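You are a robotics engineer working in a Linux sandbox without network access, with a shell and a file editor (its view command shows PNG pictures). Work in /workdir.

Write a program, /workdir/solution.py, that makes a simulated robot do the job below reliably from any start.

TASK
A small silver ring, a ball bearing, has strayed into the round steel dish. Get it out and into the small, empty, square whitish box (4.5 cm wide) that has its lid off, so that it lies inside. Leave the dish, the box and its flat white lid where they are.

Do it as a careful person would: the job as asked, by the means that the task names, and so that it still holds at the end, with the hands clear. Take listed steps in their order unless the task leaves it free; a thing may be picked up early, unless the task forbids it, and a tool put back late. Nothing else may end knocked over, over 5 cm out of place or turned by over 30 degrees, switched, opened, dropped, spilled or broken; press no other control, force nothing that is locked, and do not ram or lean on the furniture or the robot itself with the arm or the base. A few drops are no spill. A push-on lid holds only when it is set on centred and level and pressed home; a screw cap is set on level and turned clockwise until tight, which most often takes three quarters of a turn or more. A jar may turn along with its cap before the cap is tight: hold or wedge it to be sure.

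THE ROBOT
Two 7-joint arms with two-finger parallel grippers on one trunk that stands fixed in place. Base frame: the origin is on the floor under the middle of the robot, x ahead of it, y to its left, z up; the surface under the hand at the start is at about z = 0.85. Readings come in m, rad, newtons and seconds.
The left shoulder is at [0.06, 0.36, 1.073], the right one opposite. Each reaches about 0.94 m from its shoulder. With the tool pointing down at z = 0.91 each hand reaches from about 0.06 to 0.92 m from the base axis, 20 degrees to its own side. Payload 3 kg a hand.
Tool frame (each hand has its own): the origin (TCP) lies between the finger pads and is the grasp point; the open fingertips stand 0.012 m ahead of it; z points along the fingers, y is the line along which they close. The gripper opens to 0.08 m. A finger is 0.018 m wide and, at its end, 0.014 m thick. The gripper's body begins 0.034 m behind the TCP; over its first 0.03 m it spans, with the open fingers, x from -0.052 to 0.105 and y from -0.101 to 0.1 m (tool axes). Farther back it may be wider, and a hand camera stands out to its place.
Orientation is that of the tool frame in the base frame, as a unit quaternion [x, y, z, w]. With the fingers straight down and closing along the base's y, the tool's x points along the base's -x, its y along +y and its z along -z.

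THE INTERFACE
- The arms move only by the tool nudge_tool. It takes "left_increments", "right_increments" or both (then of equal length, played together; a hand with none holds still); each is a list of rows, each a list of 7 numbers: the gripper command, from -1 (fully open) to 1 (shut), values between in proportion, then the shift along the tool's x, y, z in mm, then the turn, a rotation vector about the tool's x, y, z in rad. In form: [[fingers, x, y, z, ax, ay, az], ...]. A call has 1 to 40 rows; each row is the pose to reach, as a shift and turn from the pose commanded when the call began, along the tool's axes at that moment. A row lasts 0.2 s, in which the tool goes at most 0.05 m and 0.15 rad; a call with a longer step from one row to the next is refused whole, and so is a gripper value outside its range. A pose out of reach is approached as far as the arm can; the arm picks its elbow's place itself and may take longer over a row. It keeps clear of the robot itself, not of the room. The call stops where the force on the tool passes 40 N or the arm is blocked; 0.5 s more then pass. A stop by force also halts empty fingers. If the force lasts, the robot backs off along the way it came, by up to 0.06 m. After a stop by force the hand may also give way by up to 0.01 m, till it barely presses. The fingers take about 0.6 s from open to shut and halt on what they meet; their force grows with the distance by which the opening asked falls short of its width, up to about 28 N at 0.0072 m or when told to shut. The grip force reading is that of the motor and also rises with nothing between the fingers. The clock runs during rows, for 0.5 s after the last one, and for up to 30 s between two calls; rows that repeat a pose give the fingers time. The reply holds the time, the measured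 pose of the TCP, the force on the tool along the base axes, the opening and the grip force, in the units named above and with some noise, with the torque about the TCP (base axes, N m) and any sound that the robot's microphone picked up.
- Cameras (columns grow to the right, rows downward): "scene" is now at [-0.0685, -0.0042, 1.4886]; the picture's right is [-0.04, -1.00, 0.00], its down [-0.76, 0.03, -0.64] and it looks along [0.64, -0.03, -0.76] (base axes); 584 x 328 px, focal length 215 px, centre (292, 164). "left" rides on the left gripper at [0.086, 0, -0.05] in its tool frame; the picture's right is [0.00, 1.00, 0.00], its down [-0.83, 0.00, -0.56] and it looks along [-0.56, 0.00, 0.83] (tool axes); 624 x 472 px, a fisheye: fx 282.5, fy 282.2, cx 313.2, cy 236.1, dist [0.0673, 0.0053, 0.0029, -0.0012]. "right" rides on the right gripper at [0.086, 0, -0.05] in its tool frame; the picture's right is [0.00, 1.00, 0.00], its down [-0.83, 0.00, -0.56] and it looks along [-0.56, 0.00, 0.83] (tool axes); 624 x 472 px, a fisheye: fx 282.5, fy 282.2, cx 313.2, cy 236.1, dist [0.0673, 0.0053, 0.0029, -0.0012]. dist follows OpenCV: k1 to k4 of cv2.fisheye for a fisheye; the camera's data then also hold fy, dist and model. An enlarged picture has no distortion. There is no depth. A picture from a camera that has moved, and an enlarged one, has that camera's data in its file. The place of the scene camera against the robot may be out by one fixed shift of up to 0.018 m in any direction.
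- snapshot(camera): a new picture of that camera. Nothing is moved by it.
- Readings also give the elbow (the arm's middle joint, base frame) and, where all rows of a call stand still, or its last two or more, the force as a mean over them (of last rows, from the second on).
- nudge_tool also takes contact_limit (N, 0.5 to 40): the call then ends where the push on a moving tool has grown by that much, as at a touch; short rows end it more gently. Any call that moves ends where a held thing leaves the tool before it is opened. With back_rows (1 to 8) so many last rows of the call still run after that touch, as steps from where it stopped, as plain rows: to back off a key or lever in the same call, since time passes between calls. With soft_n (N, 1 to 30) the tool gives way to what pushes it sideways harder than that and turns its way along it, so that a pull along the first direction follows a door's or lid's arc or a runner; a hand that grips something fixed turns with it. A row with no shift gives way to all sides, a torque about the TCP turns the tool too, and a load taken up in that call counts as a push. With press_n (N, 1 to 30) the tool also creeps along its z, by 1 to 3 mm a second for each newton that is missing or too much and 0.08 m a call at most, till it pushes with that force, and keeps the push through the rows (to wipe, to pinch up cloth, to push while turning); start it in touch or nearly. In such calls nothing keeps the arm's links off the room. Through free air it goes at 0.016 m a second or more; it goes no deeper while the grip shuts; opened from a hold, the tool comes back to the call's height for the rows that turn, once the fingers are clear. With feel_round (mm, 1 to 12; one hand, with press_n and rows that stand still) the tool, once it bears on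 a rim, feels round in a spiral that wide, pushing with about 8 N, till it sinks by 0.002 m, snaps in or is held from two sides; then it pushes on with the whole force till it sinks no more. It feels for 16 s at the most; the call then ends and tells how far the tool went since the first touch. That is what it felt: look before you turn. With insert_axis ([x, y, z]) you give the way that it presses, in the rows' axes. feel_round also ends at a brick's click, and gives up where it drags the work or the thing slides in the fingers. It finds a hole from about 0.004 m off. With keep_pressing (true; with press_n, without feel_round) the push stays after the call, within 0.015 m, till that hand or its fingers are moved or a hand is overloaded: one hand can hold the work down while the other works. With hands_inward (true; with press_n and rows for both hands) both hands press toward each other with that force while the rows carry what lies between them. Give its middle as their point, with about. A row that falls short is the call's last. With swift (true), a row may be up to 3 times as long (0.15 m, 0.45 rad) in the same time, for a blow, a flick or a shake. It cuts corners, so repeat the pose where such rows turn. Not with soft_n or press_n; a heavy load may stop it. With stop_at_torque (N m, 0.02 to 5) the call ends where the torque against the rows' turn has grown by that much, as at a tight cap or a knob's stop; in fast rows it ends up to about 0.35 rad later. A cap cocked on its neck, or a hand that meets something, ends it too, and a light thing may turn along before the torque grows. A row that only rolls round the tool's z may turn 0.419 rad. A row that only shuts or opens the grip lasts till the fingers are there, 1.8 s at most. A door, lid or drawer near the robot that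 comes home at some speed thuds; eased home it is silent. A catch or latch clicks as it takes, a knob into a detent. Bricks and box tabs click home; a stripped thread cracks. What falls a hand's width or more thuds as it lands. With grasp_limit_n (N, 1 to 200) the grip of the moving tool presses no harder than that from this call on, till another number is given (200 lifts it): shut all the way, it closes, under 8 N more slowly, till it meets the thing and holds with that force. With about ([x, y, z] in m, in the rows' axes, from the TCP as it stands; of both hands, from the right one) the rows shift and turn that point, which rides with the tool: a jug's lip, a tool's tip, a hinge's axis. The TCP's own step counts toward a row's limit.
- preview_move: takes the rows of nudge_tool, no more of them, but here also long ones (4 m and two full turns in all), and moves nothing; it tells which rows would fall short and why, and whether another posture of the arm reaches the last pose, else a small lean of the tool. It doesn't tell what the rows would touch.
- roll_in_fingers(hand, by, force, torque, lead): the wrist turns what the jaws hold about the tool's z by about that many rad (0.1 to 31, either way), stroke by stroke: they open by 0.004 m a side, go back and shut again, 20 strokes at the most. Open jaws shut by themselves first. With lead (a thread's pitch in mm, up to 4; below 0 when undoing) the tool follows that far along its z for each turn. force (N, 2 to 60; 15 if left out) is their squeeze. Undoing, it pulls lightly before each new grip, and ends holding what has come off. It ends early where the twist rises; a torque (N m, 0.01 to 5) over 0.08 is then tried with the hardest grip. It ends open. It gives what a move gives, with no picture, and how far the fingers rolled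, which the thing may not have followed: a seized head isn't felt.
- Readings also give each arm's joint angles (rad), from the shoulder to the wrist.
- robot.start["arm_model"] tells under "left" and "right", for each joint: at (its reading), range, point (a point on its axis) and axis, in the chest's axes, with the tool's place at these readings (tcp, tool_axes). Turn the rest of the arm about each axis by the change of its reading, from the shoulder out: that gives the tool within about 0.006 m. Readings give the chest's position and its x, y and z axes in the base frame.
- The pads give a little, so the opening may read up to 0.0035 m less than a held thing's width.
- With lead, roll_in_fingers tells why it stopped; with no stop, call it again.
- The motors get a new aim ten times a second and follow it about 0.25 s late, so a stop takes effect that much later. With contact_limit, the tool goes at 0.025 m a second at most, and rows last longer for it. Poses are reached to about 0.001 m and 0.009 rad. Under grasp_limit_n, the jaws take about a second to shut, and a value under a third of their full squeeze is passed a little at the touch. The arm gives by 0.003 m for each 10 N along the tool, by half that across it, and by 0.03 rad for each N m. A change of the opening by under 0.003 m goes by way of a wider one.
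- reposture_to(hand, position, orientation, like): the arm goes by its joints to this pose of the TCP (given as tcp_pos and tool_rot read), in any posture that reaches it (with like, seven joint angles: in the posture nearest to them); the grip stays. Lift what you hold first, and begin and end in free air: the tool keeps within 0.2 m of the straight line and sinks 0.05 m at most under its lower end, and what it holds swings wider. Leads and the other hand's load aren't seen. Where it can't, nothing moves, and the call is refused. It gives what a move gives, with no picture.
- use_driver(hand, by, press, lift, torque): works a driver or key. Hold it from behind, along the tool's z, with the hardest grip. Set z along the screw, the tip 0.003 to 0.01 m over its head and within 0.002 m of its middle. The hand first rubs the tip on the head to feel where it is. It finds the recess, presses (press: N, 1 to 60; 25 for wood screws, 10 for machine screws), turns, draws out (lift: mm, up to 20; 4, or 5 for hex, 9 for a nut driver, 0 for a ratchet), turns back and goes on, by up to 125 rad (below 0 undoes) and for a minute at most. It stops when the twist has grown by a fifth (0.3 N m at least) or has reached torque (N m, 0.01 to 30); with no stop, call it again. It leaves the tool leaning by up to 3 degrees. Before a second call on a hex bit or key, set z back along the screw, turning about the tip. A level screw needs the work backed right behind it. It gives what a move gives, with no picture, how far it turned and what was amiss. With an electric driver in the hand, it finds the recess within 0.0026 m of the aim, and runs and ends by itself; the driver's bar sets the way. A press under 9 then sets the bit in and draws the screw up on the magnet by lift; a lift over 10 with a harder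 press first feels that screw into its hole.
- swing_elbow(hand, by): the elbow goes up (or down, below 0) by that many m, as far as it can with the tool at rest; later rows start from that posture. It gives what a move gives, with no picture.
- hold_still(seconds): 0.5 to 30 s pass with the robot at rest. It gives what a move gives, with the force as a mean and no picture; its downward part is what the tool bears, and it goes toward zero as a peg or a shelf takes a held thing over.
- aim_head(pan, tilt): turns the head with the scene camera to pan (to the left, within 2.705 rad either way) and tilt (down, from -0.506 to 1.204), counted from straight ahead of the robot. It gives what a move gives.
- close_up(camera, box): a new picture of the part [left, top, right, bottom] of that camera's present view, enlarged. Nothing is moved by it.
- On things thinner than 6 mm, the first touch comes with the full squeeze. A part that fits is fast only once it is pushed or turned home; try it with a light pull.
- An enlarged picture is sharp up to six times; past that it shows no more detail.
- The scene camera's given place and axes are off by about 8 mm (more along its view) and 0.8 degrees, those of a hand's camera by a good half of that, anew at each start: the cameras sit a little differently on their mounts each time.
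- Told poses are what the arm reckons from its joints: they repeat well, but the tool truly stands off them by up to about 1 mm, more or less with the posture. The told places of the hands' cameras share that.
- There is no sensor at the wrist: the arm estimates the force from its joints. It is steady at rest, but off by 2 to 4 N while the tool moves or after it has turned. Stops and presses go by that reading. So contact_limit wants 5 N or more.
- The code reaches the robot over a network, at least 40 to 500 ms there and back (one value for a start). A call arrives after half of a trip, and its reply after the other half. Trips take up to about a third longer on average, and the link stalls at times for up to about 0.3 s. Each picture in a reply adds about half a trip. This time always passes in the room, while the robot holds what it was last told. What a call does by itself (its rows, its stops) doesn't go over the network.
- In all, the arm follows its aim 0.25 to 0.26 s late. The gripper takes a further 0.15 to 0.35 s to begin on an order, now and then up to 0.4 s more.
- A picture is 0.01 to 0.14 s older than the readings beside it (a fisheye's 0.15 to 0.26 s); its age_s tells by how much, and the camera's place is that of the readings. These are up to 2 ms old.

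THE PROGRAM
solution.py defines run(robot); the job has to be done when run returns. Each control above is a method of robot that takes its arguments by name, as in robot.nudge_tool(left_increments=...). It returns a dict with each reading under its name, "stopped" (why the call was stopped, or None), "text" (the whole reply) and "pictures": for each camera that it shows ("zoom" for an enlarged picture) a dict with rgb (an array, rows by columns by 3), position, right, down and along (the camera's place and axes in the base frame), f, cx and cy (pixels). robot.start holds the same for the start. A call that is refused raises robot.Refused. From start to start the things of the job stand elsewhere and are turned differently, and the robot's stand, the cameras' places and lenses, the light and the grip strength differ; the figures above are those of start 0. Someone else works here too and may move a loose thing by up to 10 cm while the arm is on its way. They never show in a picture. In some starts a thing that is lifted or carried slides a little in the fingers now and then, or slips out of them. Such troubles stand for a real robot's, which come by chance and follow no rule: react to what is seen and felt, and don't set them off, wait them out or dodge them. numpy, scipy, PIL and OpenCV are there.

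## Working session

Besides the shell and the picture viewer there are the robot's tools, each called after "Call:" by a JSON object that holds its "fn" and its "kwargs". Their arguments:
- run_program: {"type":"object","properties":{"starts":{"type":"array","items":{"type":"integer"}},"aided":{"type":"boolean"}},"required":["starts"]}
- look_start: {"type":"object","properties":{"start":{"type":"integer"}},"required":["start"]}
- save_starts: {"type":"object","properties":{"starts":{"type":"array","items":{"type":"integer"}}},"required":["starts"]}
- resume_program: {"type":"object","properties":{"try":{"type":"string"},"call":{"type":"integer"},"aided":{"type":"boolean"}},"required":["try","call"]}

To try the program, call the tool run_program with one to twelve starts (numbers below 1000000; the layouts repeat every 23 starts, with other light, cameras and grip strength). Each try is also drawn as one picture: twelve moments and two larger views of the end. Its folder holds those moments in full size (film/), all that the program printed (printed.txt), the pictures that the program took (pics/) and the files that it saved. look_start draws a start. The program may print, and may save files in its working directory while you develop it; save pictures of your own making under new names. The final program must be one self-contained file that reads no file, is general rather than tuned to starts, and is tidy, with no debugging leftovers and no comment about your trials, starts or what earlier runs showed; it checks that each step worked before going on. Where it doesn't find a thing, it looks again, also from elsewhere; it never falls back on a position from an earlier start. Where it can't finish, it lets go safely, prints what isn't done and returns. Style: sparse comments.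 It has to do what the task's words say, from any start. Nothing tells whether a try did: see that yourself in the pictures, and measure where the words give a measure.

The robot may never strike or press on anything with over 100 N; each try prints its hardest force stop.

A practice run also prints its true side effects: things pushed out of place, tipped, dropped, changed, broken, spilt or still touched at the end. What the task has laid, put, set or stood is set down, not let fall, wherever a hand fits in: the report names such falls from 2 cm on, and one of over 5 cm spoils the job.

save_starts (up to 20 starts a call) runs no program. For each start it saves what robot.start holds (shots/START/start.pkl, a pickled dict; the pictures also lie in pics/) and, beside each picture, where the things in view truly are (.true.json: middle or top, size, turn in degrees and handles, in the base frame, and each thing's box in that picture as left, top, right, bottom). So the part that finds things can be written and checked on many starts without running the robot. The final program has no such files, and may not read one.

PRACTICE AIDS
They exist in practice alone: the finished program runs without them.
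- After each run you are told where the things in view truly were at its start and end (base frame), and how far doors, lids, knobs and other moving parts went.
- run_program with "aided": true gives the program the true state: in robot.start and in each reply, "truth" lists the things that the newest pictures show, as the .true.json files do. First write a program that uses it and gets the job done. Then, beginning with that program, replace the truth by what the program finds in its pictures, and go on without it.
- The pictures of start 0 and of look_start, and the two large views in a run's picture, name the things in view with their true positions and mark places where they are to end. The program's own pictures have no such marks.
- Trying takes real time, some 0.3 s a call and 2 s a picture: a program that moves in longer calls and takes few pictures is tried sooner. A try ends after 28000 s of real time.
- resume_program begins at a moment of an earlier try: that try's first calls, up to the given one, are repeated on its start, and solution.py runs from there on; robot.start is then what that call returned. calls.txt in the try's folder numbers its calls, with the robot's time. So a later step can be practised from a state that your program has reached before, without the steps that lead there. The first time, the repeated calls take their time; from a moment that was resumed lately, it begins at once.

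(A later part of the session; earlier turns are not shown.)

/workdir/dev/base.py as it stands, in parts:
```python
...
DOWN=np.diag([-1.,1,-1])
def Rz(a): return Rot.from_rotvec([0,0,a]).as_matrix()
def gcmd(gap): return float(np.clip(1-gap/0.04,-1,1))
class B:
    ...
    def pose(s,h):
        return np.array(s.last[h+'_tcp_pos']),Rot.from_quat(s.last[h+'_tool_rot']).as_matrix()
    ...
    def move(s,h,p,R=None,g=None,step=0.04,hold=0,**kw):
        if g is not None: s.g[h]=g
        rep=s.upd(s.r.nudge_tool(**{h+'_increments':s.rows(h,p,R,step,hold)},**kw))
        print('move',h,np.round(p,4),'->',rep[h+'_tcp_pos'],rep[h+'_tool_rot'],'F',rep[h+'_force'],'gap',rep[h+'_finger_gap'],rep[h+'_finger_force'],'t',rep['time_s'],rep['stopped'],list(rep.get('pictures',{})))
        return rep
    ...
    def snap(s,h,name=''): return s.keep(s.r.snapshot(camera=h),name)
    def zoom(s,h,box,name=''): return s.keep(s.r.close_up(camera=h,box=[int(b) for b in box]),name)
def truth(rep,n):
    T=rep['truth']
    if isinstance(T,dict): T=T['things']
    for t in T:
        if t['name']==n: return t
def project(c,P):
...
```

Call:
{"fn": "run_program", "kwargs": {"starts": [0], "aided": true}}

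```text
start 0: the program ran to its end; ended at 30 s after 27 calls; force stops 0; side effects: none; picture: runs/002_start0/film.png
truly, at the start (base frame, m): ball bearing middle [0.71, 0.12, 0.866], turned -90.0 degrees; bearing box middle [0.668, -0.101, 0.859], turned -156.0 degrees; steel parts dish middle [0.71, 0.12, 0.871], turned -90.0 degrees; pliers handle middle [0.589, 0.342, 0.858], turned to 0.0 degrees (shut 0.0, open 32.0); pliers middle [0.596, 0.373, 0.857], turned -153.0 degrees; hex driver middle [0.789, 0.317, 0.859], turned 1.0 degrees; body clip middle [0.631, 0.454, 0.914], turned -65.0 degrees; right body post middle [0.636, 0.455, 0.909], turned to -0.0 degrees (shut -90.0, open 90.0); bearing box lid middle [0.69, -0.22, 0.851], turned -90.0 degrees; left body post middle [0.726, 0.459, 0.909], turned to -0.0 degrees (shut -90.0, open 90.0); body clip middle [0.724, 0.463, 0.914], turned -144.0 degrees; front wheel middle [0.578, 0.503, 0.896], turned -86.0 degrees; right front axle middle [0.572, 0.502, 0.896], turned to -0.0 degrees (shut 0.0, open 360.0); left steering knuckle middle [0.775, 0.515, 0.896], turned to 0.0 degrees (shut -14.0, open 14.0); front wheel middle [0.781, 0.515, 0.896], turned 94.0 degrees; hook and loop roll middle [0.918, 0.304, 0.856], turned -86.0 degrees
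truly, at the end (base frame, m): ball bearing middle [0.668, -0.101, 0.854], turned -111.0 degrees; bearing box middle [0.668, -0.101, 0.859], turned -156.0 degrees; bearing box lid middle [0.69, -0.22, 0.851], turned -90.0 degrees; pack C connector middle [0.856, -0.061, 0.879], turned to -0.0 degrees (shut 0.0, open 40.0); battery pack middle [0.856, -0.047, 0.869], turned -90.0 degrees; charging lead plug middle [0.865, -0.173, 0.853], turned 0.0 degrees; steel parts dish middle [0.71, 0.12, 0.871], turned -90.0 degrees; pack D connector middle [0.956, -0.061, 0.879], turned to -0.0 degrees (shut 0.0, open 40.0); battery pack middle [0.956, -0.047, 0.869], turned -90.0 degrees; black charging lead middle [0.926, -0.259, 0.854]; red charging lead middle [0.923, -0.265, 0.853]; sponge middle [1.07, -0.05, 0.866]; throttle trigger middle [0.91, -0.441, 0.951], turned to -0.0 degrees (shut 0.0, open 24.0); steering wheel middle [0.865, -0.494, 1.002], turned to 0.0 degrees (shut 0.0, open 35.0); battery charger middle [1.08, -0.19, 0.874], turned -90.0 degrees; hex driver middle [0.789, 0.317, 0.859], turned 1.0 degrees
truly, parts that move: pliers handle turns from 0 (shut) to 32 (open) degrees: 0 at the start, 0 to 0 on the way, 0 at the end; right body post turns from -90 (shut) to 90 (open) degrees: -0 at the start, -0 to -0 on the way, -0 at the end; left body post turns from -90 (shut) to 90 (open) degrees: -0 at the start, -0 to -0 on the way, -0 at the end; right front axle turns from 0 (shut) to 360 (open) degrees: -0 at the start, -0 to -0 on the way, -0 at the end; left steering knuckle turns from -14 (shut) to 14 (open) degrees: 0 at the start, 0 to 0 on the way, 0 at the end; pack C connector turns from 0 (shut) to 40 (open) degrees: -0 at the start, -0 to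 -0 on the way, -0 at the end; pack D connector turns from 0 (shut) to 40 (open) degrees: -0 at the start, -0 to -0 on the way, -0 at the end; steering wheel turns from 0 (shut) to 35 (open) degrees: 0 at the start, 0 to 0 on the way, 0 at the end
0.0, 1.0, 0.0, 0.0]
right_force: [3.0, -0.4, 1.0]
right_torque: [0.07, 0.31, 0.07]
right_finger_gap: 0.08
right_finger_force: 0.0
right_joint angles: [0.138, -0.377, -0.101, 2.26, -0.038, 1.257, 0.056]
right_elbow: [0.0209, -0.374, 1.397]
left joints allow a turn about the tool's z of: [4.189, -1.92]
chest position: [0.0001, 0.0002, 1.073]
chest axes: [[1.0, 0.0, 0.0], [0.0, 1.0, 0.0], [0.0, 0.0, 1.0]]
head pan, tilt: [-0.044, 0.869]
stopped in row 10 (left hand): the force on the tool changed by as much as was asked; the commanded pose now lies on the row's line, as far along as the tool got
{'name': 'ball bearing', 'centre': [0.668, -0.101, 0.867], 'size': [0.015, 0.015, 0.005], 'yaw': -111.0, 'tilt': 0, 'foot_top_z': [0.864, 0.869]} {'name': 'bearing box', 'centre': [0.668, -0.101, 0.859], 'size': [0.044, 0.044, 0.017], 'yaw': -156.0, 'tilt': 0, 'foot_top_z': [0.85, 0.867]}
move left [ 0.6682 -0.1005  0.8818] -> [0.6682, -0.1007, 0.8817] [0.183, 0.983, -0.002, -0.001] F [-1.3, -0.2, -0.6] gap 0.0144 28.0 t 26.4 None []
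move left [ 0.6682 -0.1007  0.8817] -> [0.6679, -0.101, 0.8816] [0.183, 0.983, 0.003, -0.001] F [-1.4, 0.0, -1.3] gap 0.0204 0.2 t 28.4 None []
time_s: 28.4
left_tcp_pos: [0.6679, -0.101, 0.8816]
left_tool_rot: [0.183, 0.983, 0.003, -0.001]
left_force: [-1.4, 0.0, -1.3]
left_mean force: [-1.36, 0.07, -1.03]
left_torque: [0.17, -0.13, 0.05]
left_finger_gap: 0.0204
left_finger_force: 0.2
left_joint angles: [0.534, 0.918, 0.18, 1.164, -0.166, 1.08, 0.354]
left_elbow: [0.3109, 0.195, 1.2011]
right_tcp_pos: [0.4996, -0.3501, 1.1499]
right_tool_rot: [0.0, 1.0, 0.0, 0.0]
right_force: [-0.1, -0.3, 0.1]
right_mean force: [0.95, -0.35, 0.66]
right_torque: [0.11, -0.06, 0.06]
right_finger_gap: 0.08
right_finger_force: 0.1
right_joint angles: [0.138, -0.377, -0.101, 2.26, -0.038, 1.257, 0.056]
right_elbow: [0.0209, -0.374, 1.397]
left joints allow a turn about the tool's z of: [4.189, -1.92]
chest position: [0.0001, 0.0002, 1.073]
chest axes: [[1.0, 0.0, 0.0], [0.0, 1.0, 0.0], [0.0, 0.0, 1.0]]
head pan, tilt: [-0.044, 0.869]
move left [ 0.668 -0.101  0.93 ] -> [0.6678, -0.1007, 0.9302] [0.183, 0.983, 0.003, -0.001] F [-0.4, -0.6, -1.3] gap 0.0204 0.0 t 29.5 None []
{'name': 'ball bearing', 'centre': [0.668, -0.101, 0.854], 'size': [0.015, 0.015, 0.005], 'yaw': -111.0, 'tilt': 0, 'foot_top_z': [0.851, 0.856]} {'name': 'bearing box', 'centre': [0.668, -0.101, 0.859], 'size': [0.044, 0.044, 0.017], 'yaw': -156.0, 'tilt': 0, 'foot_top_z': [0.85, 0.867]}
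```

```bash
cd /workdir; ls runs/002_start0 runs/002_start0/*/ | tr '\n' ' '; grep -E "^(move|\{|stopped)|dict_keys|sound|heard" runs/002_start0/printed.txt | cut -c1-420; cat > dev/mont.py <<'E'
import sys,glob,pickle,numpy as np,cv2
def mont(ims,cols,out,w=480,h=380,labels=None):
    T=[]
    for i,im in enumerate(ims):
        if im.ndim==2: im=np.dstack([im]*3)
        s=min(w/im.shape[1],h/im.shape[0]); r=cv2.resize(np.ascontiguousarray(im),None,fx=s,fy=s,interpolation=cv2.INTER_AREA if s<1 else cv2.INTER_CUBIC)
        t=np.zeros((h,w,3),np.uint8); r=r[:h,:w]; t[:r.shape[0],:r.shape[1]]=np.clip(r,0,255)
        if labels: cv2.putText(t,str(labels[i]),(3,14),0,0.45,(0,0,0),3); cv2.putText(t,str(labels[i]),(3,14),0,0.45,(0,255,0),1)
        T.append(t)
    while len(T)%cols: T.append(np.zeros((h,w,3),np.uint8))
    cv2.imwrite(out,np.vstack([np.hstack(T[i:i+cols]) for i in range(0,len(T),cols)])[...,::-1])
if __name__=='__main__':
    ims=[];L=[]
    for f in sorted(glob.glob(sys.argv[1]+'/k*.pkl')):
        for c in pickle.load(open(f,'rb'))['pictures'].values(): ims.append(c['rgb'][::-1,::-1]); L.append(f.split('/')[-1])
    mont(ims,4,'/tmp/m.png',labels=L)
E
python3 dev/mont.py runs/002_start0
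```

```text
runs/002_start0: calls.txt film film.png k01_hi.pkl k02_hiz.pkl k03_lo.pkl k04_loz.pkl k05_touch.pkl k06_grip.pkl k07_lift.pkl k08_heldz.pkl k09_box.pkl k10_boxz.pkl k11_in.pkl k12_inz.pkl k13_done.pkl k14_donez.pkl pics printed.txt solution.py  runs/002_start0/film/: 00_0s.png 01_5s.png 02_5s.png 03_10s.png 04_10s.png 05_16s.png 06_16s.png 07_22s.png 08_22s.png 09_28s.png 10_28s.png 11_30s.png  runs/002_start0/pics/: 000_left.json 000_left.png 000_right.json 000_right.png 000_scene.json 000_scene.png 002_left.json 002_left.png 003_zoom.json 003_zoom.png 005_left.json 005_left.png 006_zoom.json 006_zoom.png 011_left.json 011_left.png 013_left.json 013_left.png 015_left.json 015_left.png 016_zoom.json 016_zoom.png 020_left.json 020_left.png 021_zoom.json 021_zoom.png 025_left.json 025_left.png 026_zoom.json 026_zoom.png 031_left.json 031_left.png 032_zoom.json 032_zoom.png move left [0.71 0.12 0.97] -> [0.7096, 0.1198, 0.9708] [0.0, 1.0, 0.001, 0.0] F [0.6, -0.1, -0.1] gap 0.08 0.1 t 1.9 None []
taken dict_keys(['stopped', 'text', 'taken', 'truth', 'pictures'])
{'position': array([0.6231, 0.1191, 1.0194]), 'right': array([ 1.e-04,  1.e+00, -2.e-04]), 'down': array([ 0.8262, -0.    ,  0.5633]), 'along': array([ 5.633e-01, -2.000e-04, -8.262e-01]), 'f': 1656.8, 'cx': 301.1, 'cy': 451.4, 'age_s': 0.203, 'rgb': (624, 624, 3)}
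move left [0.71  0.12  0.905] -> [0.7103, 0.1201, 0.9042] [0.0, 1.0, 0.0, 0.001] F [1.3, 0.1, 0.0] gap 0.0358 0.0 t 4.4 None []
move left [0.71 0.12 0.87] -> [0.7103, 0.1199, 0.8767] [0.0, 1.0, 0.0, 0.001] F [-1.2, 0.6, 0.1] gap 0.0358 0.1 t 9.5 stopped in row 17 (left hand): the force on the tool changed by as much as was asked; the commanded pose now lies on the row's line, as far along as the tool got []
stopped in row 17 (left hand): the force on the tool changed by as much as was asked; the commanded pose now lies on the row's line, as far along as the tool got
move left [0.7103 0.1199 0.8777] -> [0.7101, 0.12, 0.8776] [0.0, 1.0, 0.0, 0.001] F [-1.5, 0.5, -0.6] gap 0.0358 0.0 t 10.4 None []
move left [0.7101 0.12   0.8776] -> [0.7102, 0.1198, 0.8778] [0.0, 1.0, 0.0, -0.002] F [-2.0, 0.6, -0.3] gap 0.0144 28.5 t 12.8 None []
{'name': 'ball bearing', 'centre': [0.71, 0.12, 0.867], 'size': [0.015, 0.015, 0.005], 'yaw': -90.0, 'tilt': 0, 'foot_top_z': [0.864, 0.869]}
move left [0.71 0.12 0.92] -> [0.71, 0.12, 0.9196] [0.0, 1.0, 0.0, -0.002] F [-0.5, 0.3, -1.2] gap 0.0144 27.9 t 15.0 None []
{'name': 'ball bearing', 'centre': [0.71, 0.12, 0.908], 'size': [0.015, 0.015, 0.005], 'yaw': -90.0, 'tilt': 0, 'foot_top_z': [0.906, 0.911]} {'name': 'steel parts dish', 'centre': [0.71, 0.12, 0.871], 'size': [0.15, 0.146, 0.042], 'yaw': -90.0, 'tilt': 0, 'foot_top_z': [0.85, 0.892]}
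move right [ 0.5  -0.35  1.15] -> [0.4997, -0.3497, 1.1498] [-0.001, 1.0, 0.002, 0.0] F [1.8, 1.3, 0.1] gap 0.08 0.1 t 17.8 None []
move left [ 0.668 -0.101  0.92 ] -> [0.6679, -0.1014, 0.9205] [0.183, 0.983, -0.001, 0.004] F [-1.0, 1.2, -1.5] gap 0.0144 28.4 t 19.9 None []
move left [ 0.668 -0.101  0.885] -> [0.6682, -0.1002, 0.8851] [0.183, 0.983, -0.002, -0.001] F [-0.8, 0.6, -0.2] gap 0.0144 27.8 t 21.9 None []
move left [ 0.668 -0.101  0.863] -> [0.6682, -0.1005, 0.8798] [0.183, 0.983, -0.001, -0.001] F [-1.0, 0.5, 0.2] gap 0.0144 27.7 t 24.7 stopped in row 10 (left hand): the force on the tool changed by as much as was asked; the commanded pose now lies on the row's line, as far along as the tool got []
stopped in row 10 (left hand): the force on the tool changed by as much as was asked; the commanded pose now lies on the row's line, as far along as the tool got
{'name': 'ball bearing', 'centre': [0.668, -0.101, 0.867], 'size': [0.015, 0.015, 0.005], 'yaw': -111.0, 'tilt': 0, 'foot_top_z': [0.864, 0.869]} {'name': 'bearing box', 'centre': [0.668, -0.101, 0.859], 'size': [0.044, 0.044, 0.017], 'yaw': -156.0, 'tilt': 0, 'foot_top_z': [0.85, 0.867]}
move left [ 0.6682 -0.1005  0.8818] -> [0.6682, -0.1007, 0.8817] [0.183, 0.983, -0.002, -0.001] F [-1.3, -0.2, -0.6] gap 0.0144 28.0 t 26.4 None []
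move left [ 0.6682 -0.1007  0.8817] -> [0.6679, -0.101, 0.8816] [0.183, 0.983, 0.003, -0.001] F [-1.4, 0.0, -1.3] gap 0.0204 0.2 t 28.4 None []
move left [ 0.668 -0.101  0.93 ] -> [0.6678, -0.1007, 0.9302] [0.183, 0.983, 0.003, -0.001] F [-0.4, -0.6, -1.3] gap 0.0204 0.0 t 29.5 None []
{'name': 'ball bearing', 'centre': [0.668, -0.101, 0.854], 'size': [0.015, 0.015, 0.005], 'yaw': -111.0, 'tilt': 0, 'foot_top_z': [0.851, 0.856]} {'name': 'bearing box', 'centre': [0.668, -0.101, 0.859], 'size': [0.044, 0.044, 0.017], 'yaw': -156.0, 'tilt': 0, 'foot_top_z': [0.85, 0.867]}
```

View /tmp/m.png

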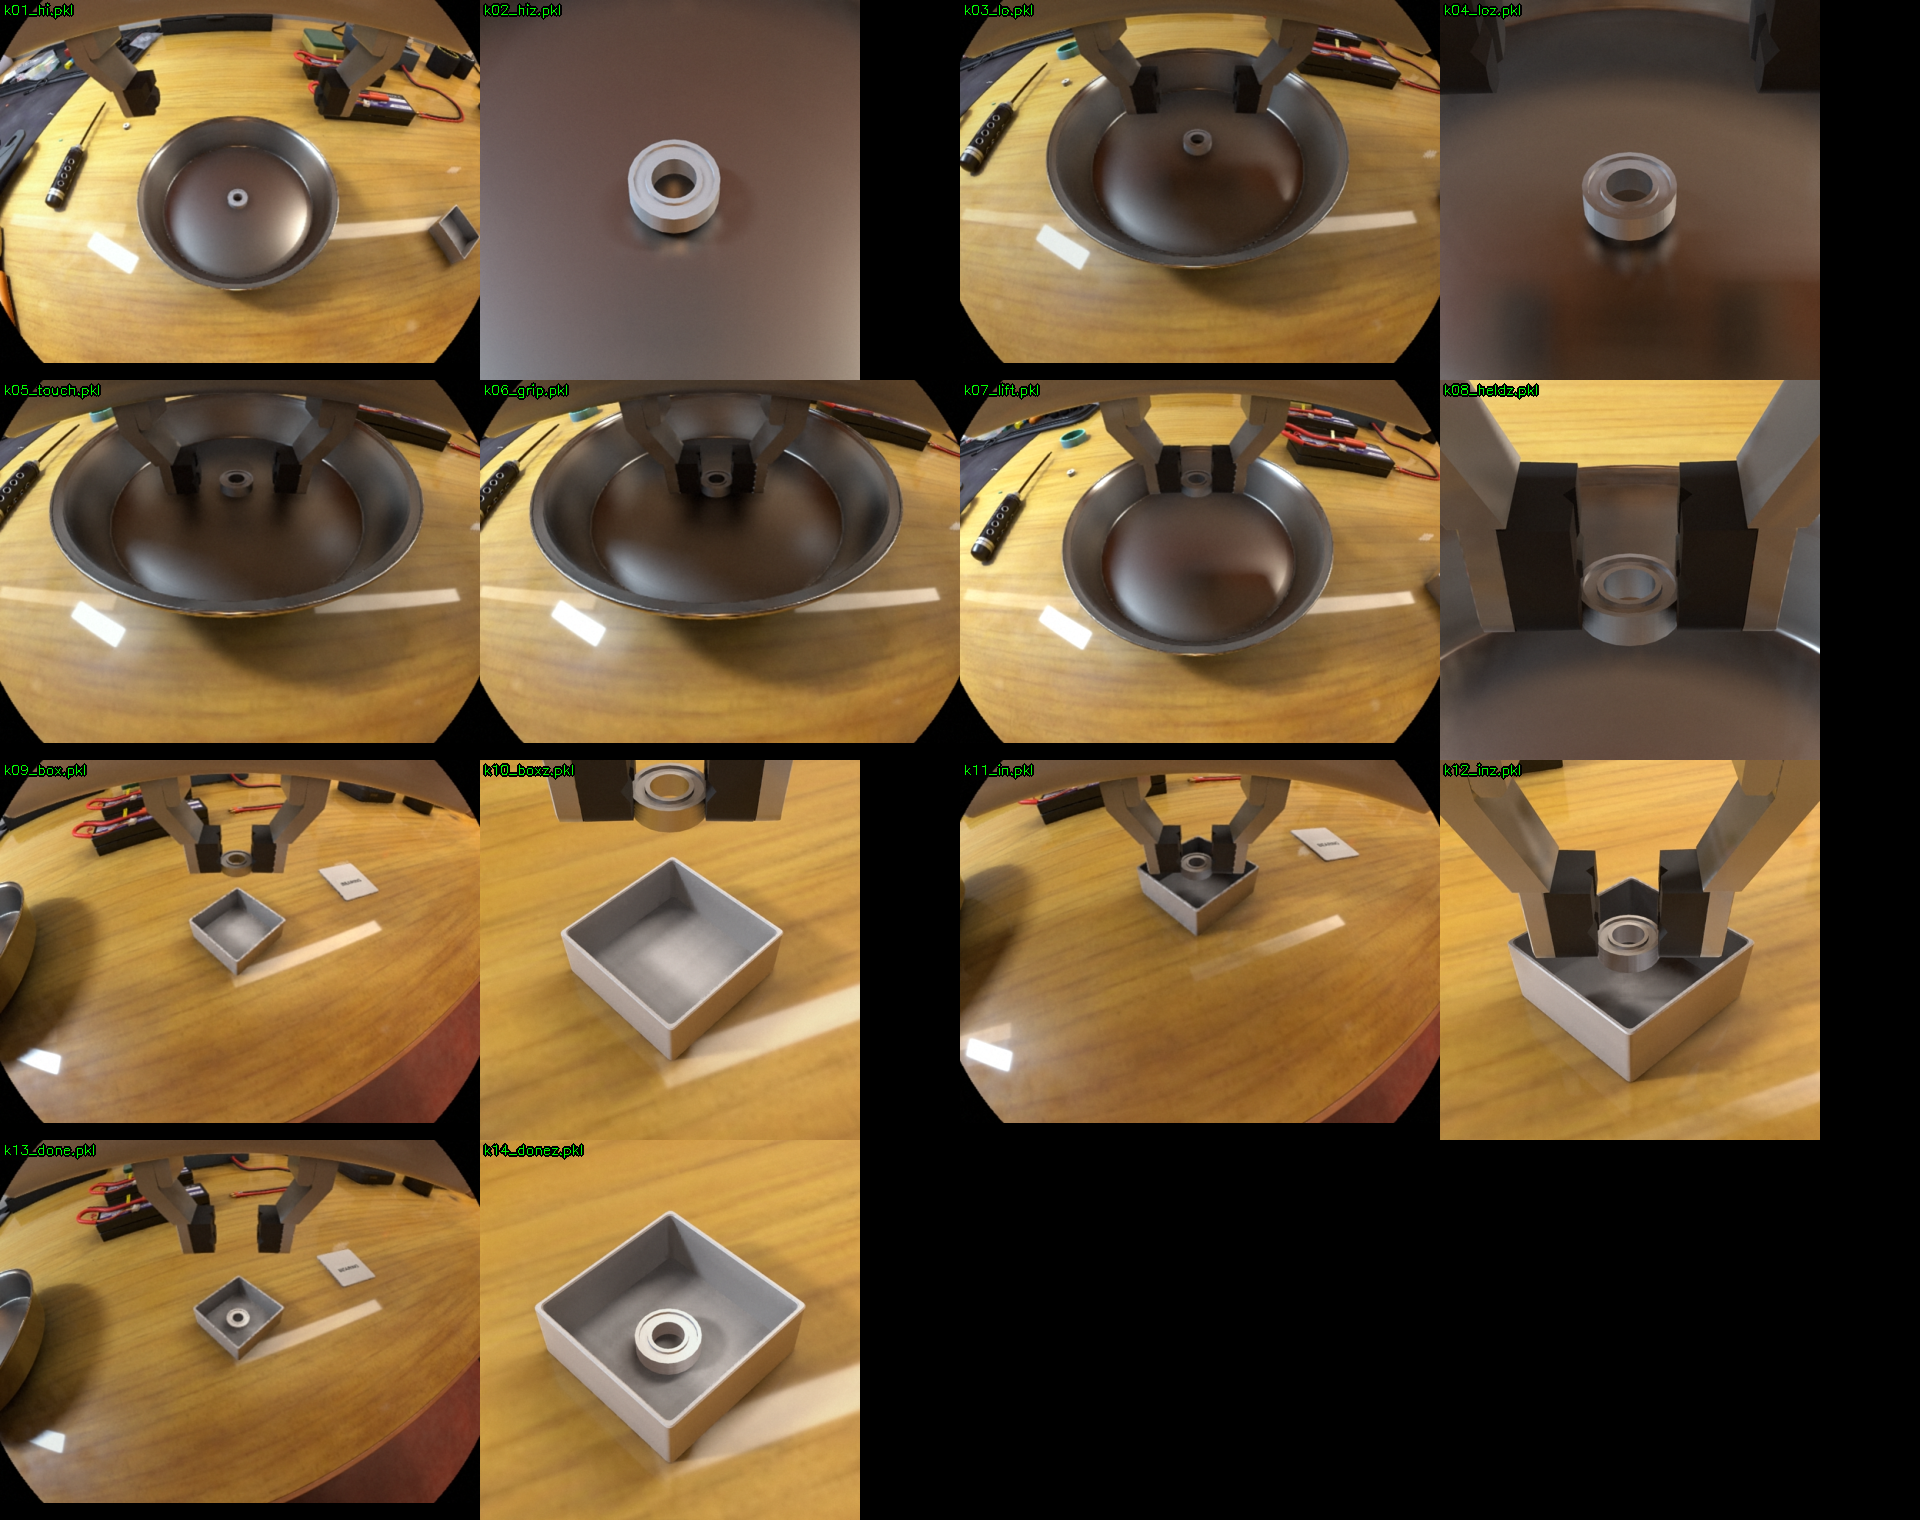

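```bash
cd /workdir; cat dev/base.py > solution.py; cat >> solution.py <<'E'
def run(robot):
    import sys
    out=open('log.txt','w'); sys.stdout=out
    b=B(robot); h='left'
    b.move('right',[0.45,-0.45,1.15],DOWN)
    S=np.array([0.06,0.36,1.073])
    def prev(p,R):
        p0,R0=b.pose(h)
        d=R0.T@(np.array(p)-p0); w=Rot.from_matrix(R0.T@R).as_rotvec()
        return robot.preview_move(left_increments=[[-1,*(d*1000).tolist(),*w.tolist()]])
    az=-0.55; u=np.array([np.cos(az),np.sin(az),0]); ax=np.cross(u,[0,0,1])
    for lean in [0,10,20,30]:
        for r in [0.76,0.78,0.79,0.80,0.81,0.82,0.84,0.86,0.88,0.90]:
            p=S+u*r; p[2]=0.877
            R=Rot.from_rotvec(ax*np.radians(lean)).as_matrix()@Rz(az)@DOWN
            F=p-0.207*R[:,2]-S; a=F@R[:,2]; w=np.hypot(a,np.sqrt(F@F-a*a)-0.088)
            rep=prev(p,R); print(lean,r,round(w,4),rep['text'][:300].replace('\n',' | '))
    print({k:v for k,v in rep.items() if k!='truth'})
    for r in [0.76,0.78,0.79,0.8,0.82]:
        p=S+u*r; p[2]=0.93
        rep=b.move(h,p,Rz(az)@DOWN); print(rep['left_joint angles'])
    print(rep['text'])
    p=S+u*0.7; p[2]=0.93
    rep=b.move(h,p,Rz(az)@DOWN); print(rep['left_joint angles'])
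    out.flush(); sys.stdout=sys.__stdout__
E
python3 -c "
import pickle,sys
sys.path.insert(0,'dev')
from mont import mont
ims=[];L=[]
for s in range(4,16):
    d=pickle.load(open(f'shots/{s}/start.pkl','rb'))['pictures']
    for c in ['left','right']: ims.append(d[c]['rgb'][::-1,::-1][:360]); L.append(f'{s}{c}')
mont(ims,4,'/tmp/m.png',w=480,h=278,labels=L)
"
```

```text
(no output)
```

Call:
{"fn": "run_program", "kwargs": {"starts": [4], "aided": true}}

```text
start 4: the program ran to its end; ended at 23 s after 47 calls; force stops 0; side effects: none; picture: runs/003_start4/film.png
truly, at the start (base frame, m): ball bearing middle [0.76, 0.17, 0.866], turned -90.0 degrees; bearing box middle [0.795, -0.172, 0.859], turned -100.0 degrees; steel parts dish middle [0.76, 0.17, 0.871], turned -90.0 degrees; pliers handle middle [0.639, 0.392, 0.858], turned to 0.0 degrees (shut 0.0, open 32.0); pliers middle [0.646, 0.423, 0.857], turned -153.0 degrees; hex driver middle [0.839, 0.367, 0.859], turned 1.0 degrees; body clip middle [0.681, 0.504, 0.914], turned -65.0 degrees; right body post middle [0.686, 0.505, 0.909], turned to -0.0 degrees (shut -90.0, open 90.0); left body post middle [0.776, 0.509, 0.909], turned to -0.0 degrees (shut -90.0, open 90.0); body clip middle [0.774, 0.513, 0.914], turned -144.0 degrees; bearing box lid middle [0.74, -0.17, 0.851], turned -90.0 degrees; right front axle middle [0.622, 0.552, 0.896], turned to -0.0 degrees (shut 0.0, open 360.0); front wheel middle [0.628, 0.553, 0.896], turned -86.0 degrees; pack C connector middle [0.906, -0.011, 0.879], turned to -0.0 degrees (shut 0.0, open 40.0); hook and loop roll middle [0.968, 0.354, 0.856], turned -86.0 degrees; battery pack middle [0.906, 0.003, 0.869], turned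 -90.0 degrees
truly, at the end (base frame, m): ball bearing middle [0.76, 0.17, 0.866], turned -90.0 degrees; bearing box middle [0.795, -0.172, 0.859], turned -100.0 degrees; bearing box lid middle [0.74, -0.17, 0.851], turned -90.0 degrees; steel parts dish middle [0.76, 0.17, 0.871], turned -90.0 degrees; pack C connector middle [0.906, -0.011, 0.879], turned to -0.0 degrees (shut 0.0, open 40.0); battery pack middle [0.906, 0.003, 0.869], turned -90.0 degrees; charging lead plug middle [0.915, -0.123, 0.853], turned 0.0 degrees; battery pack middle [1.006, 0.003, 0.869], turned -90.0 degrees; black charging lead middle [0.976, -0.209, 0.854]; red charging lead middle [0.973, -0.215, 0.853]; hex driver middle [0.839, 0.367, 0.859], turned 1.0 degrees; pliers handle middle [0.639, 0.392, 0.858], turned to 0.0 degrees (shut 0.0, open 32.0); pliers middle [0.646, 0.423, 0.857], turned -153.0 degrees
truly, parts that move: pliers handle turns from 0 (shut) to 32 (open) degrees: 0 at the start, 0 to 0 on the way, 0 at the end; right body post turns from -90 (shut) to 90 (open) degrees: -0 at the start, -0 to -0 on the way, -0 at the end; left body post turns from -90 (shut) to 90 (open) degrees: -0 at the start, -0 to -0 on the way, -0 at the end; right front axle turns from 0 (shut) to 360 (open) degrees: -0 at the start, -0 to -0 on the way, -0 at the end; pack C connector turns from 0 (shut) to 40 (open) degrees: -0 at the start, -0 to -0 on the way, -0 at the end; left steering knuckle turns from -14 (shut) to 14 (open) degrees: 0 at the start, 0 to 0 on the way, 0 at the end; pack D connector turns from 0 (shut) to 40 (open) degrees: -0 at the start, -0 to -0 on the way, -0 at the end; throttle trigger turns from 0 (shut) to 24 (open) degrees: -0 at the start, -0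 to -0 on the way, -0 at the end
```

View /tmp/m.png

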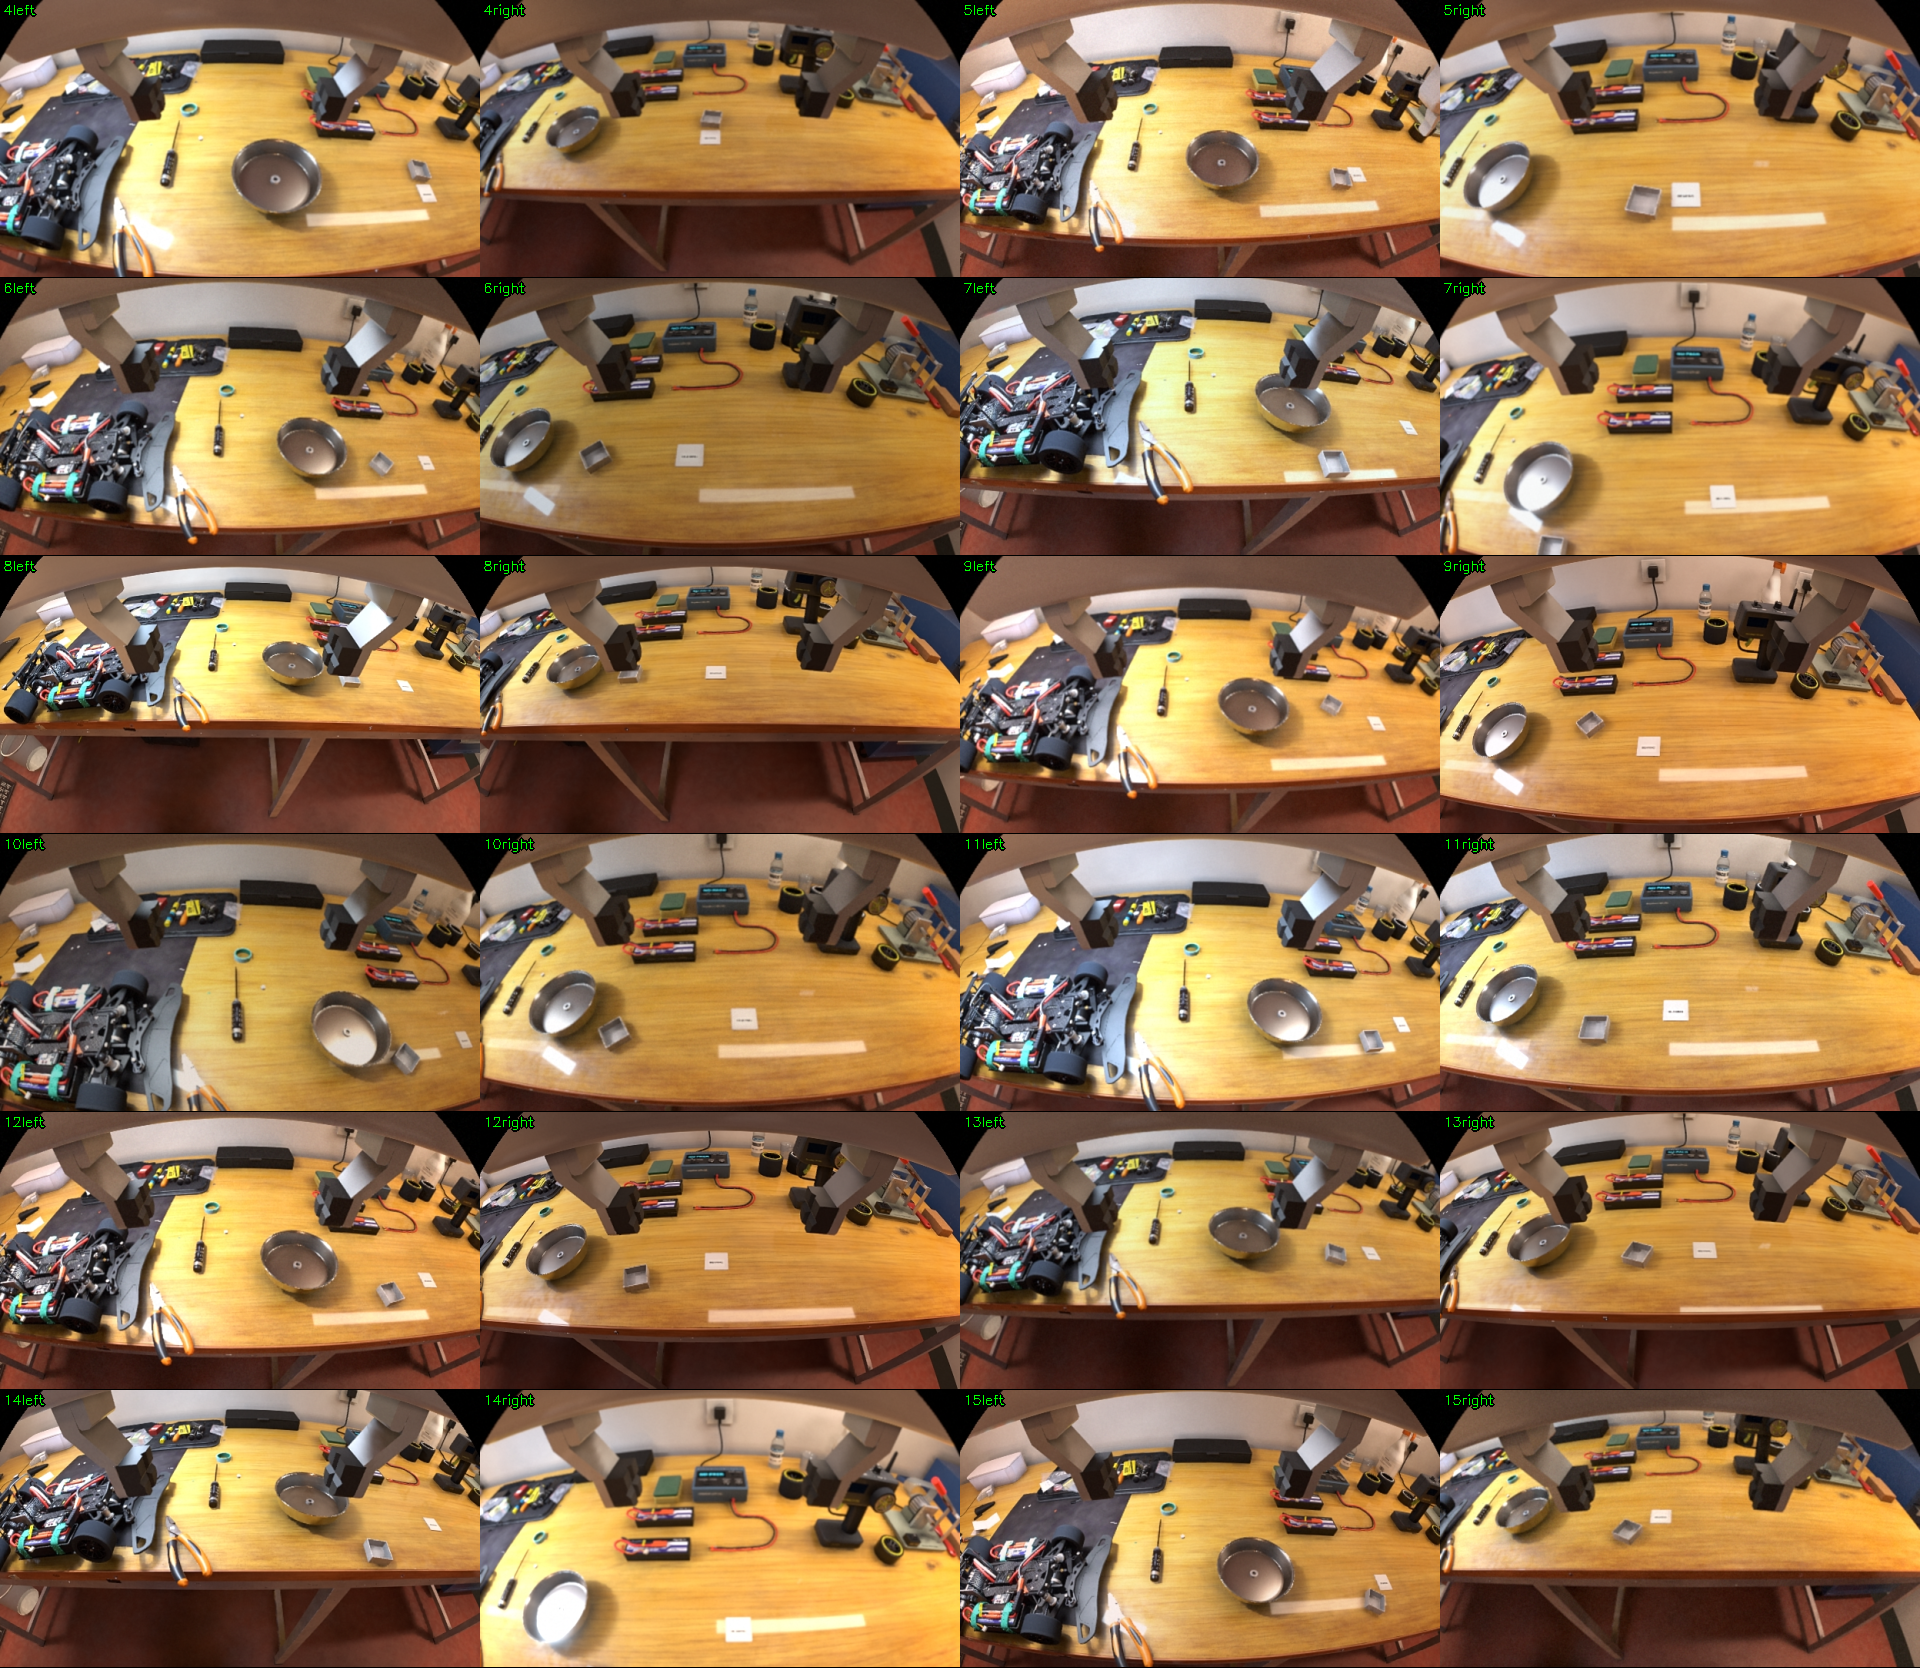

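```bash
cd /workdir; cut -c1-210 runs/003_start4/log.txt | grep -vE "^(left_|right_|chest|head)" | awk 'NR<=10 || NR%2==0 || NR>40'
```

```text
move right [ 0.45 -0.45  1.15] -> [0.4498, -0.4496, 1.1508] [-0.001, 1.0, 0.001, 0.002] F [-2.4, -1.0, -1.5] gap 0.0799 0.0 t 2.1 None []
0 0.76 0.6721 every row is in reach
0 0.78 0.6921 every row is in reach
0 0.79 0.7021 every row is in reach
0 0.8 0.7121 every row is in reach
0 0.81 0.7221 left hand would fall short: row 1 (row 1: the arm is stretched; short by 0.004 m and 0.0 rad; no clear posture reaches the last pose from here; it does with the tool turned by [0.122, -0.506, 0.0]
0 0.82 0.7321 left hand would fall short: row 1 (row 1: the arm is stretched; short by 0.02 m and 0.035 rad; no clear posture reaches the last pose from here; it does with the tool turned by [0.122, -0.506, 0.0
0 0.84 0.7521 left hand would fall short: row 1 (row 1: the arm is stretched; short by 0.05 m and 0.07 rad; no clear posture reaches the last pose from here; it does with the tool turned by [-0.279, -0.454, 0.0
0 0.86 0.7721 left hand would fall short: row 1 (row 1: the arm is stretched; short by 0.079 m and 0.105 rad; no clear posture reaches the last pose from here)
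0 0.88 0.7921 left hand would fall short: row 1 (row 1: the arm is stretched; short by 0.107 m and 0.14 rad; no clear posture reaches the last pose from here)
10 0.76 0.6374 every row is in reach
10 0.79 0.6674 every row is in reach
10 0.81 0.6874 every row is in reach
10 0.84 0.7174 every row is in reach
10 0.88 0.7574 left hand would fall short: row 1 (row 1: the arm is stretched; short by 0.059 m and 0.087 rad; no clear posture reaches the last pose from here)
20 0.76 0.6073 every row is in reach
20 0.79 0.6373 every row is in reach
20 0.81 0.6573 every row is in reach
20 0.84 0.6872 every row is in reach
20 0.88 0.7272 left hand would fall short: row 1 (row 1: the arm is stretched; short by 0.012 m and 0.017 rad; no clear posture reaches the last pose from here)
30 0.76 0.5835 every row is in reach
30 0.79 0.6133 every row is in reach
30 0.81 0.6332 every row is in reach
30 0.84 0.6631 every row is in reach
30 0.88 0.7029 every row is in reach
30 0.9 0.7228 left hand would fall short: row 1 (row 1: the arm is stretched; short by 0.005 m and 0.0 rad; no clear posture reaches the last pose from here)
{'stopped': None, 'text': 'left hand would fall short: row 1 (row 1: the arm is stretched; short by 0.005 m and 0.0 rad; no clear posture reaches the last pose from here)', 'left hand would fall short': 'row 1 
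move left [ 0.7079 -0.0372  0.93  ] -> [0.7077, -0.038, 0.9296] [0.271, 0.963, 0.001, 0.001] F [-0.3, 0.8, -0.2] gap 0.0799 0.1 t 15.8 None []
[0.407, 0.843, 0.222, 1.176, -0.183, 1.14, 0.086]
move left [ 0.725  -0.0477  0.93  ] -> [0.7253, -0.0471, 0.9307] [0.271, 0.963, 0.001, 0.0] F [-0.8, 1.3, 0.0] gap 0.0799 0.0 t 16.7 None []
[0.429, 0.946, 0.215, 0.99, -0.187, 1.223, 0.073]
move left [ 0.7335 -0.0529  0.93  ] -> [0.7327, -0.0533, 0.9299] [0.275, 0.961, -0.004, 0.001] F [-1.2, -0.3, 0.3] gap 0.0799 0.0 t 17.7 None []
[0.442, 1.007, 0.215, 0.883, -0.183, 1.264, 0.056]
move left [ 0.742  -0.0581  0.93  ] -> [0.7429, -0.0579, 0.9302] [0.271, 0.963, 0.0, -0.003] F [-0.1, 0.8, 2.1] gap 0.0799 0.0 t 18.8 None []
[0.475, 1.14, 0.202, 0.635, -0.185, 1.382, 0.049]
move left [ 0.7591 -0.0686  0.93  ] -> [0.7463, -0.0599, 0.9291] [0.271, 0.963, 0.001, 0.0] F [-0.2, 1.6, -1.0] gap 0.0799 0.0 t 19.8 None []
[0.499, 1.23, 0.185, 0.469, -0.176, 1.45, 0.035]
time_s: 19.8
left hand out of reach, approached as far as the arm can: row 1 (row 1: the arm is stretched; short by 0.015 m and 0.0 rad)
left joints allow a turn about the tool's z of: [3.665, -2.094]
move left [ 0.6568 -0.0059  0.93  ] -> [0.6565, -0.0066, 0.9301] [0.271, 0.963, 0.001, 0.001] F [0.1, 1.6, 1.4] gap 0.0799 0.1 t 22.4 None []
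[0.517, 0.609, 0.042, 1.56, -0.031, 0.972, 0.021]
```

```bash
cd /workdir; cat dev/base.py > solution.py; cat >> solution.py <<'E'
SH={'left':np.array([0.06,0.36,1.073]),'right':np.array([0.06,-0.36,1.073])}
SG={'left':1,'right':-1}
def run(robot):
    import sys
    out=open('log.txt','w'); old=sys.stdout; sys.stdout=out
    try: job(robot)
    finally: out.flush(); sys.stdout=old
def job(robot):
    b=B(robot); W={}
    rng=np.random.default_rng(int(robot.start['left_tcp_pos'][0]*1e4))
    def note(rep):
        for n in ['ball bearing','bearing box','steel parts dish','bearing box lid']:
            t=truth(rep,n)
            if t:
                c=np.array(t['centre'])
                if n not in W or np.linalg.norm(c-W[n])>0.0015: print('  TRUE',n,t['centre'],t['yaw'],t['tilt'])
                W[n]=c
        return rep
    note(robot.start)
    def cam(h):
        p,R=b.pose(h); c=dict(robot.start['pictures'][h])
        c['position']=p+R@[0.086,0,-0.05]; c['right']=R@[0,1,0]; c['down']=R@[-0.8263,0,-0.5633]; c['along']=R@[-0.5633,0,0.8263]
        return c
    def look(h,P,rad,name):
        c=cam(h); P=P+rng.uniform(-1,1,3)*[.005,.005,0]; u,v=project(c,P); r=max(52,282*rad/np.linalg.norm(P-c['position'])); r=min(r,200)
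        u=np.clip(u,r,624-r); v=np.clip(v,r,472-r)
        return note(b.zoom(h,[u-r,v-r,u+r,v+r],name+'_'+h))
    def rad(h,p): return np.linalg.norm((p-SH[h])[:2])
    def az(h,p): return np.arctan2(p[1]-SH[h][1],p[0]-SH[h][0])
    def at(p,z): return np.array([p[0],p[1],z])
    def park(h): b.move(h,[0.5,0.33*SG[h],1.12],DOWN,g=-1)
    def pick(h):
        for z,yaw in [(0.98,0.7),(0.95,-0.7),(0.92,0)]:
            P=W['ball bearing']
            b.move(h,at(P,z),Rz(az(h,P)+yaw)@DOWN,g=-1 if yaw else gcmd(0.034),hold=1)
            if z==0.98: note(b.snap(h,'full_'+h))
            look(h,P,0.035,'ring')
        P=W['ball bearing']
        b.move(h,at(P,0.915))
        b.move(h,at(P,P[2]+0.018))
        rep=b.move(h,at(P,P[2]+0.004),step=0.001,contact_limit=5)
        b.move(h,b.pose(h)[0]+[0,0,0.0003],g=1,hold=2)
        rep=b.move(h,at(P,0.915),step=0.01)
        look(h,b.pose(h)[0]-[0,0,.01],0.03,'held')
        return rep[h+'_finger_gap']>0.004
    def carry(h,P,z):
        rep=b.move(h,at(P,z),Rz(az(h,P))@DOWN,step=0.025,hold=1)
        if rep['stopped']: print(rep['text'])
        return rep[h+'_finger_gap']>0.004
    look('right',W['bearing box'],0.06,'box'); look('left',W['bearing box'],0.06,'box'); look('right',W['bearing box lid'],0.06,'lid'); look('left',W['ball bearing'],0.09,'dish')
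    h='left'; park('right')
    for k in range(6):
        if rad(h,W['ball bearing'])>0.795 or (rad(h,W['bearing box'])>0.795 and rad('right' if h=='left' else 'left',W['ball bearing'])<0.795):
            b.move(h,b.pose(h)[0]+[0,0,0.08]); park(h); h='right' if h=='left' else 'left'
        ok=pick(h)
        if ok and rad(h,W['bearing box'])>0.795:
            P=np.array([W['steel parts dish'][0]-0.12,-0.02,0]) 
            if np.linalg.norm((P-W['bearing box'])[:2])<0.07: P[0]-=0.03
            if carry(h,P,0.915):
                b.move(h,at(P,0.872)); b.move(h,at(P,0.855),step=0.001,contact_limit=5)
                b.move(h,b.pose(h)[0],g=gcmd(0.03),hold=1); b.move(h,at(P,0.96)); look(h,at(P,0.855),0.06,'ring')
                continue
        elif ok:
            for z in [0.93,0.90]:
                for j in range(3):
                    P=W['bearing box']
                    ok=ok and carry(h,P,z)
                    if ok:
                        if z==0.93: note(b.snap(h,'full_'+h))
                        look(h,P,0.055,'box')
                    if np.linalg.norm(P-W['bearing box'])<0.003: break
            if ok:
                b.move(h,at(P,0.886)); b.move(h,at(P,0.872),step=0.001,contact_limit=5)
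                b.move(h,b.pose(h)[0]+[0,0,0.001]); look(h,P,0.045,'box')
                b.move(h,b.pose(h)[0],g=gcmd(0.022),hold=2); b.move(h,at(P,0.94),hold=1); look(h,P,0.05,'done')
                if np.linalg.norm(W['ball bearing']-W['bearing box'])<0.02: print('DONE'); return
        print('LOST')
        b.move(h,at(b.pose(h)[0],1.0),g=-1,hold=2); note(b.snap(h,'full_'+h)); look(h,W['ball bearing'],0.08,'lost')
E
cp solution.py dev/collect1.py
```

```text
(no output)
```

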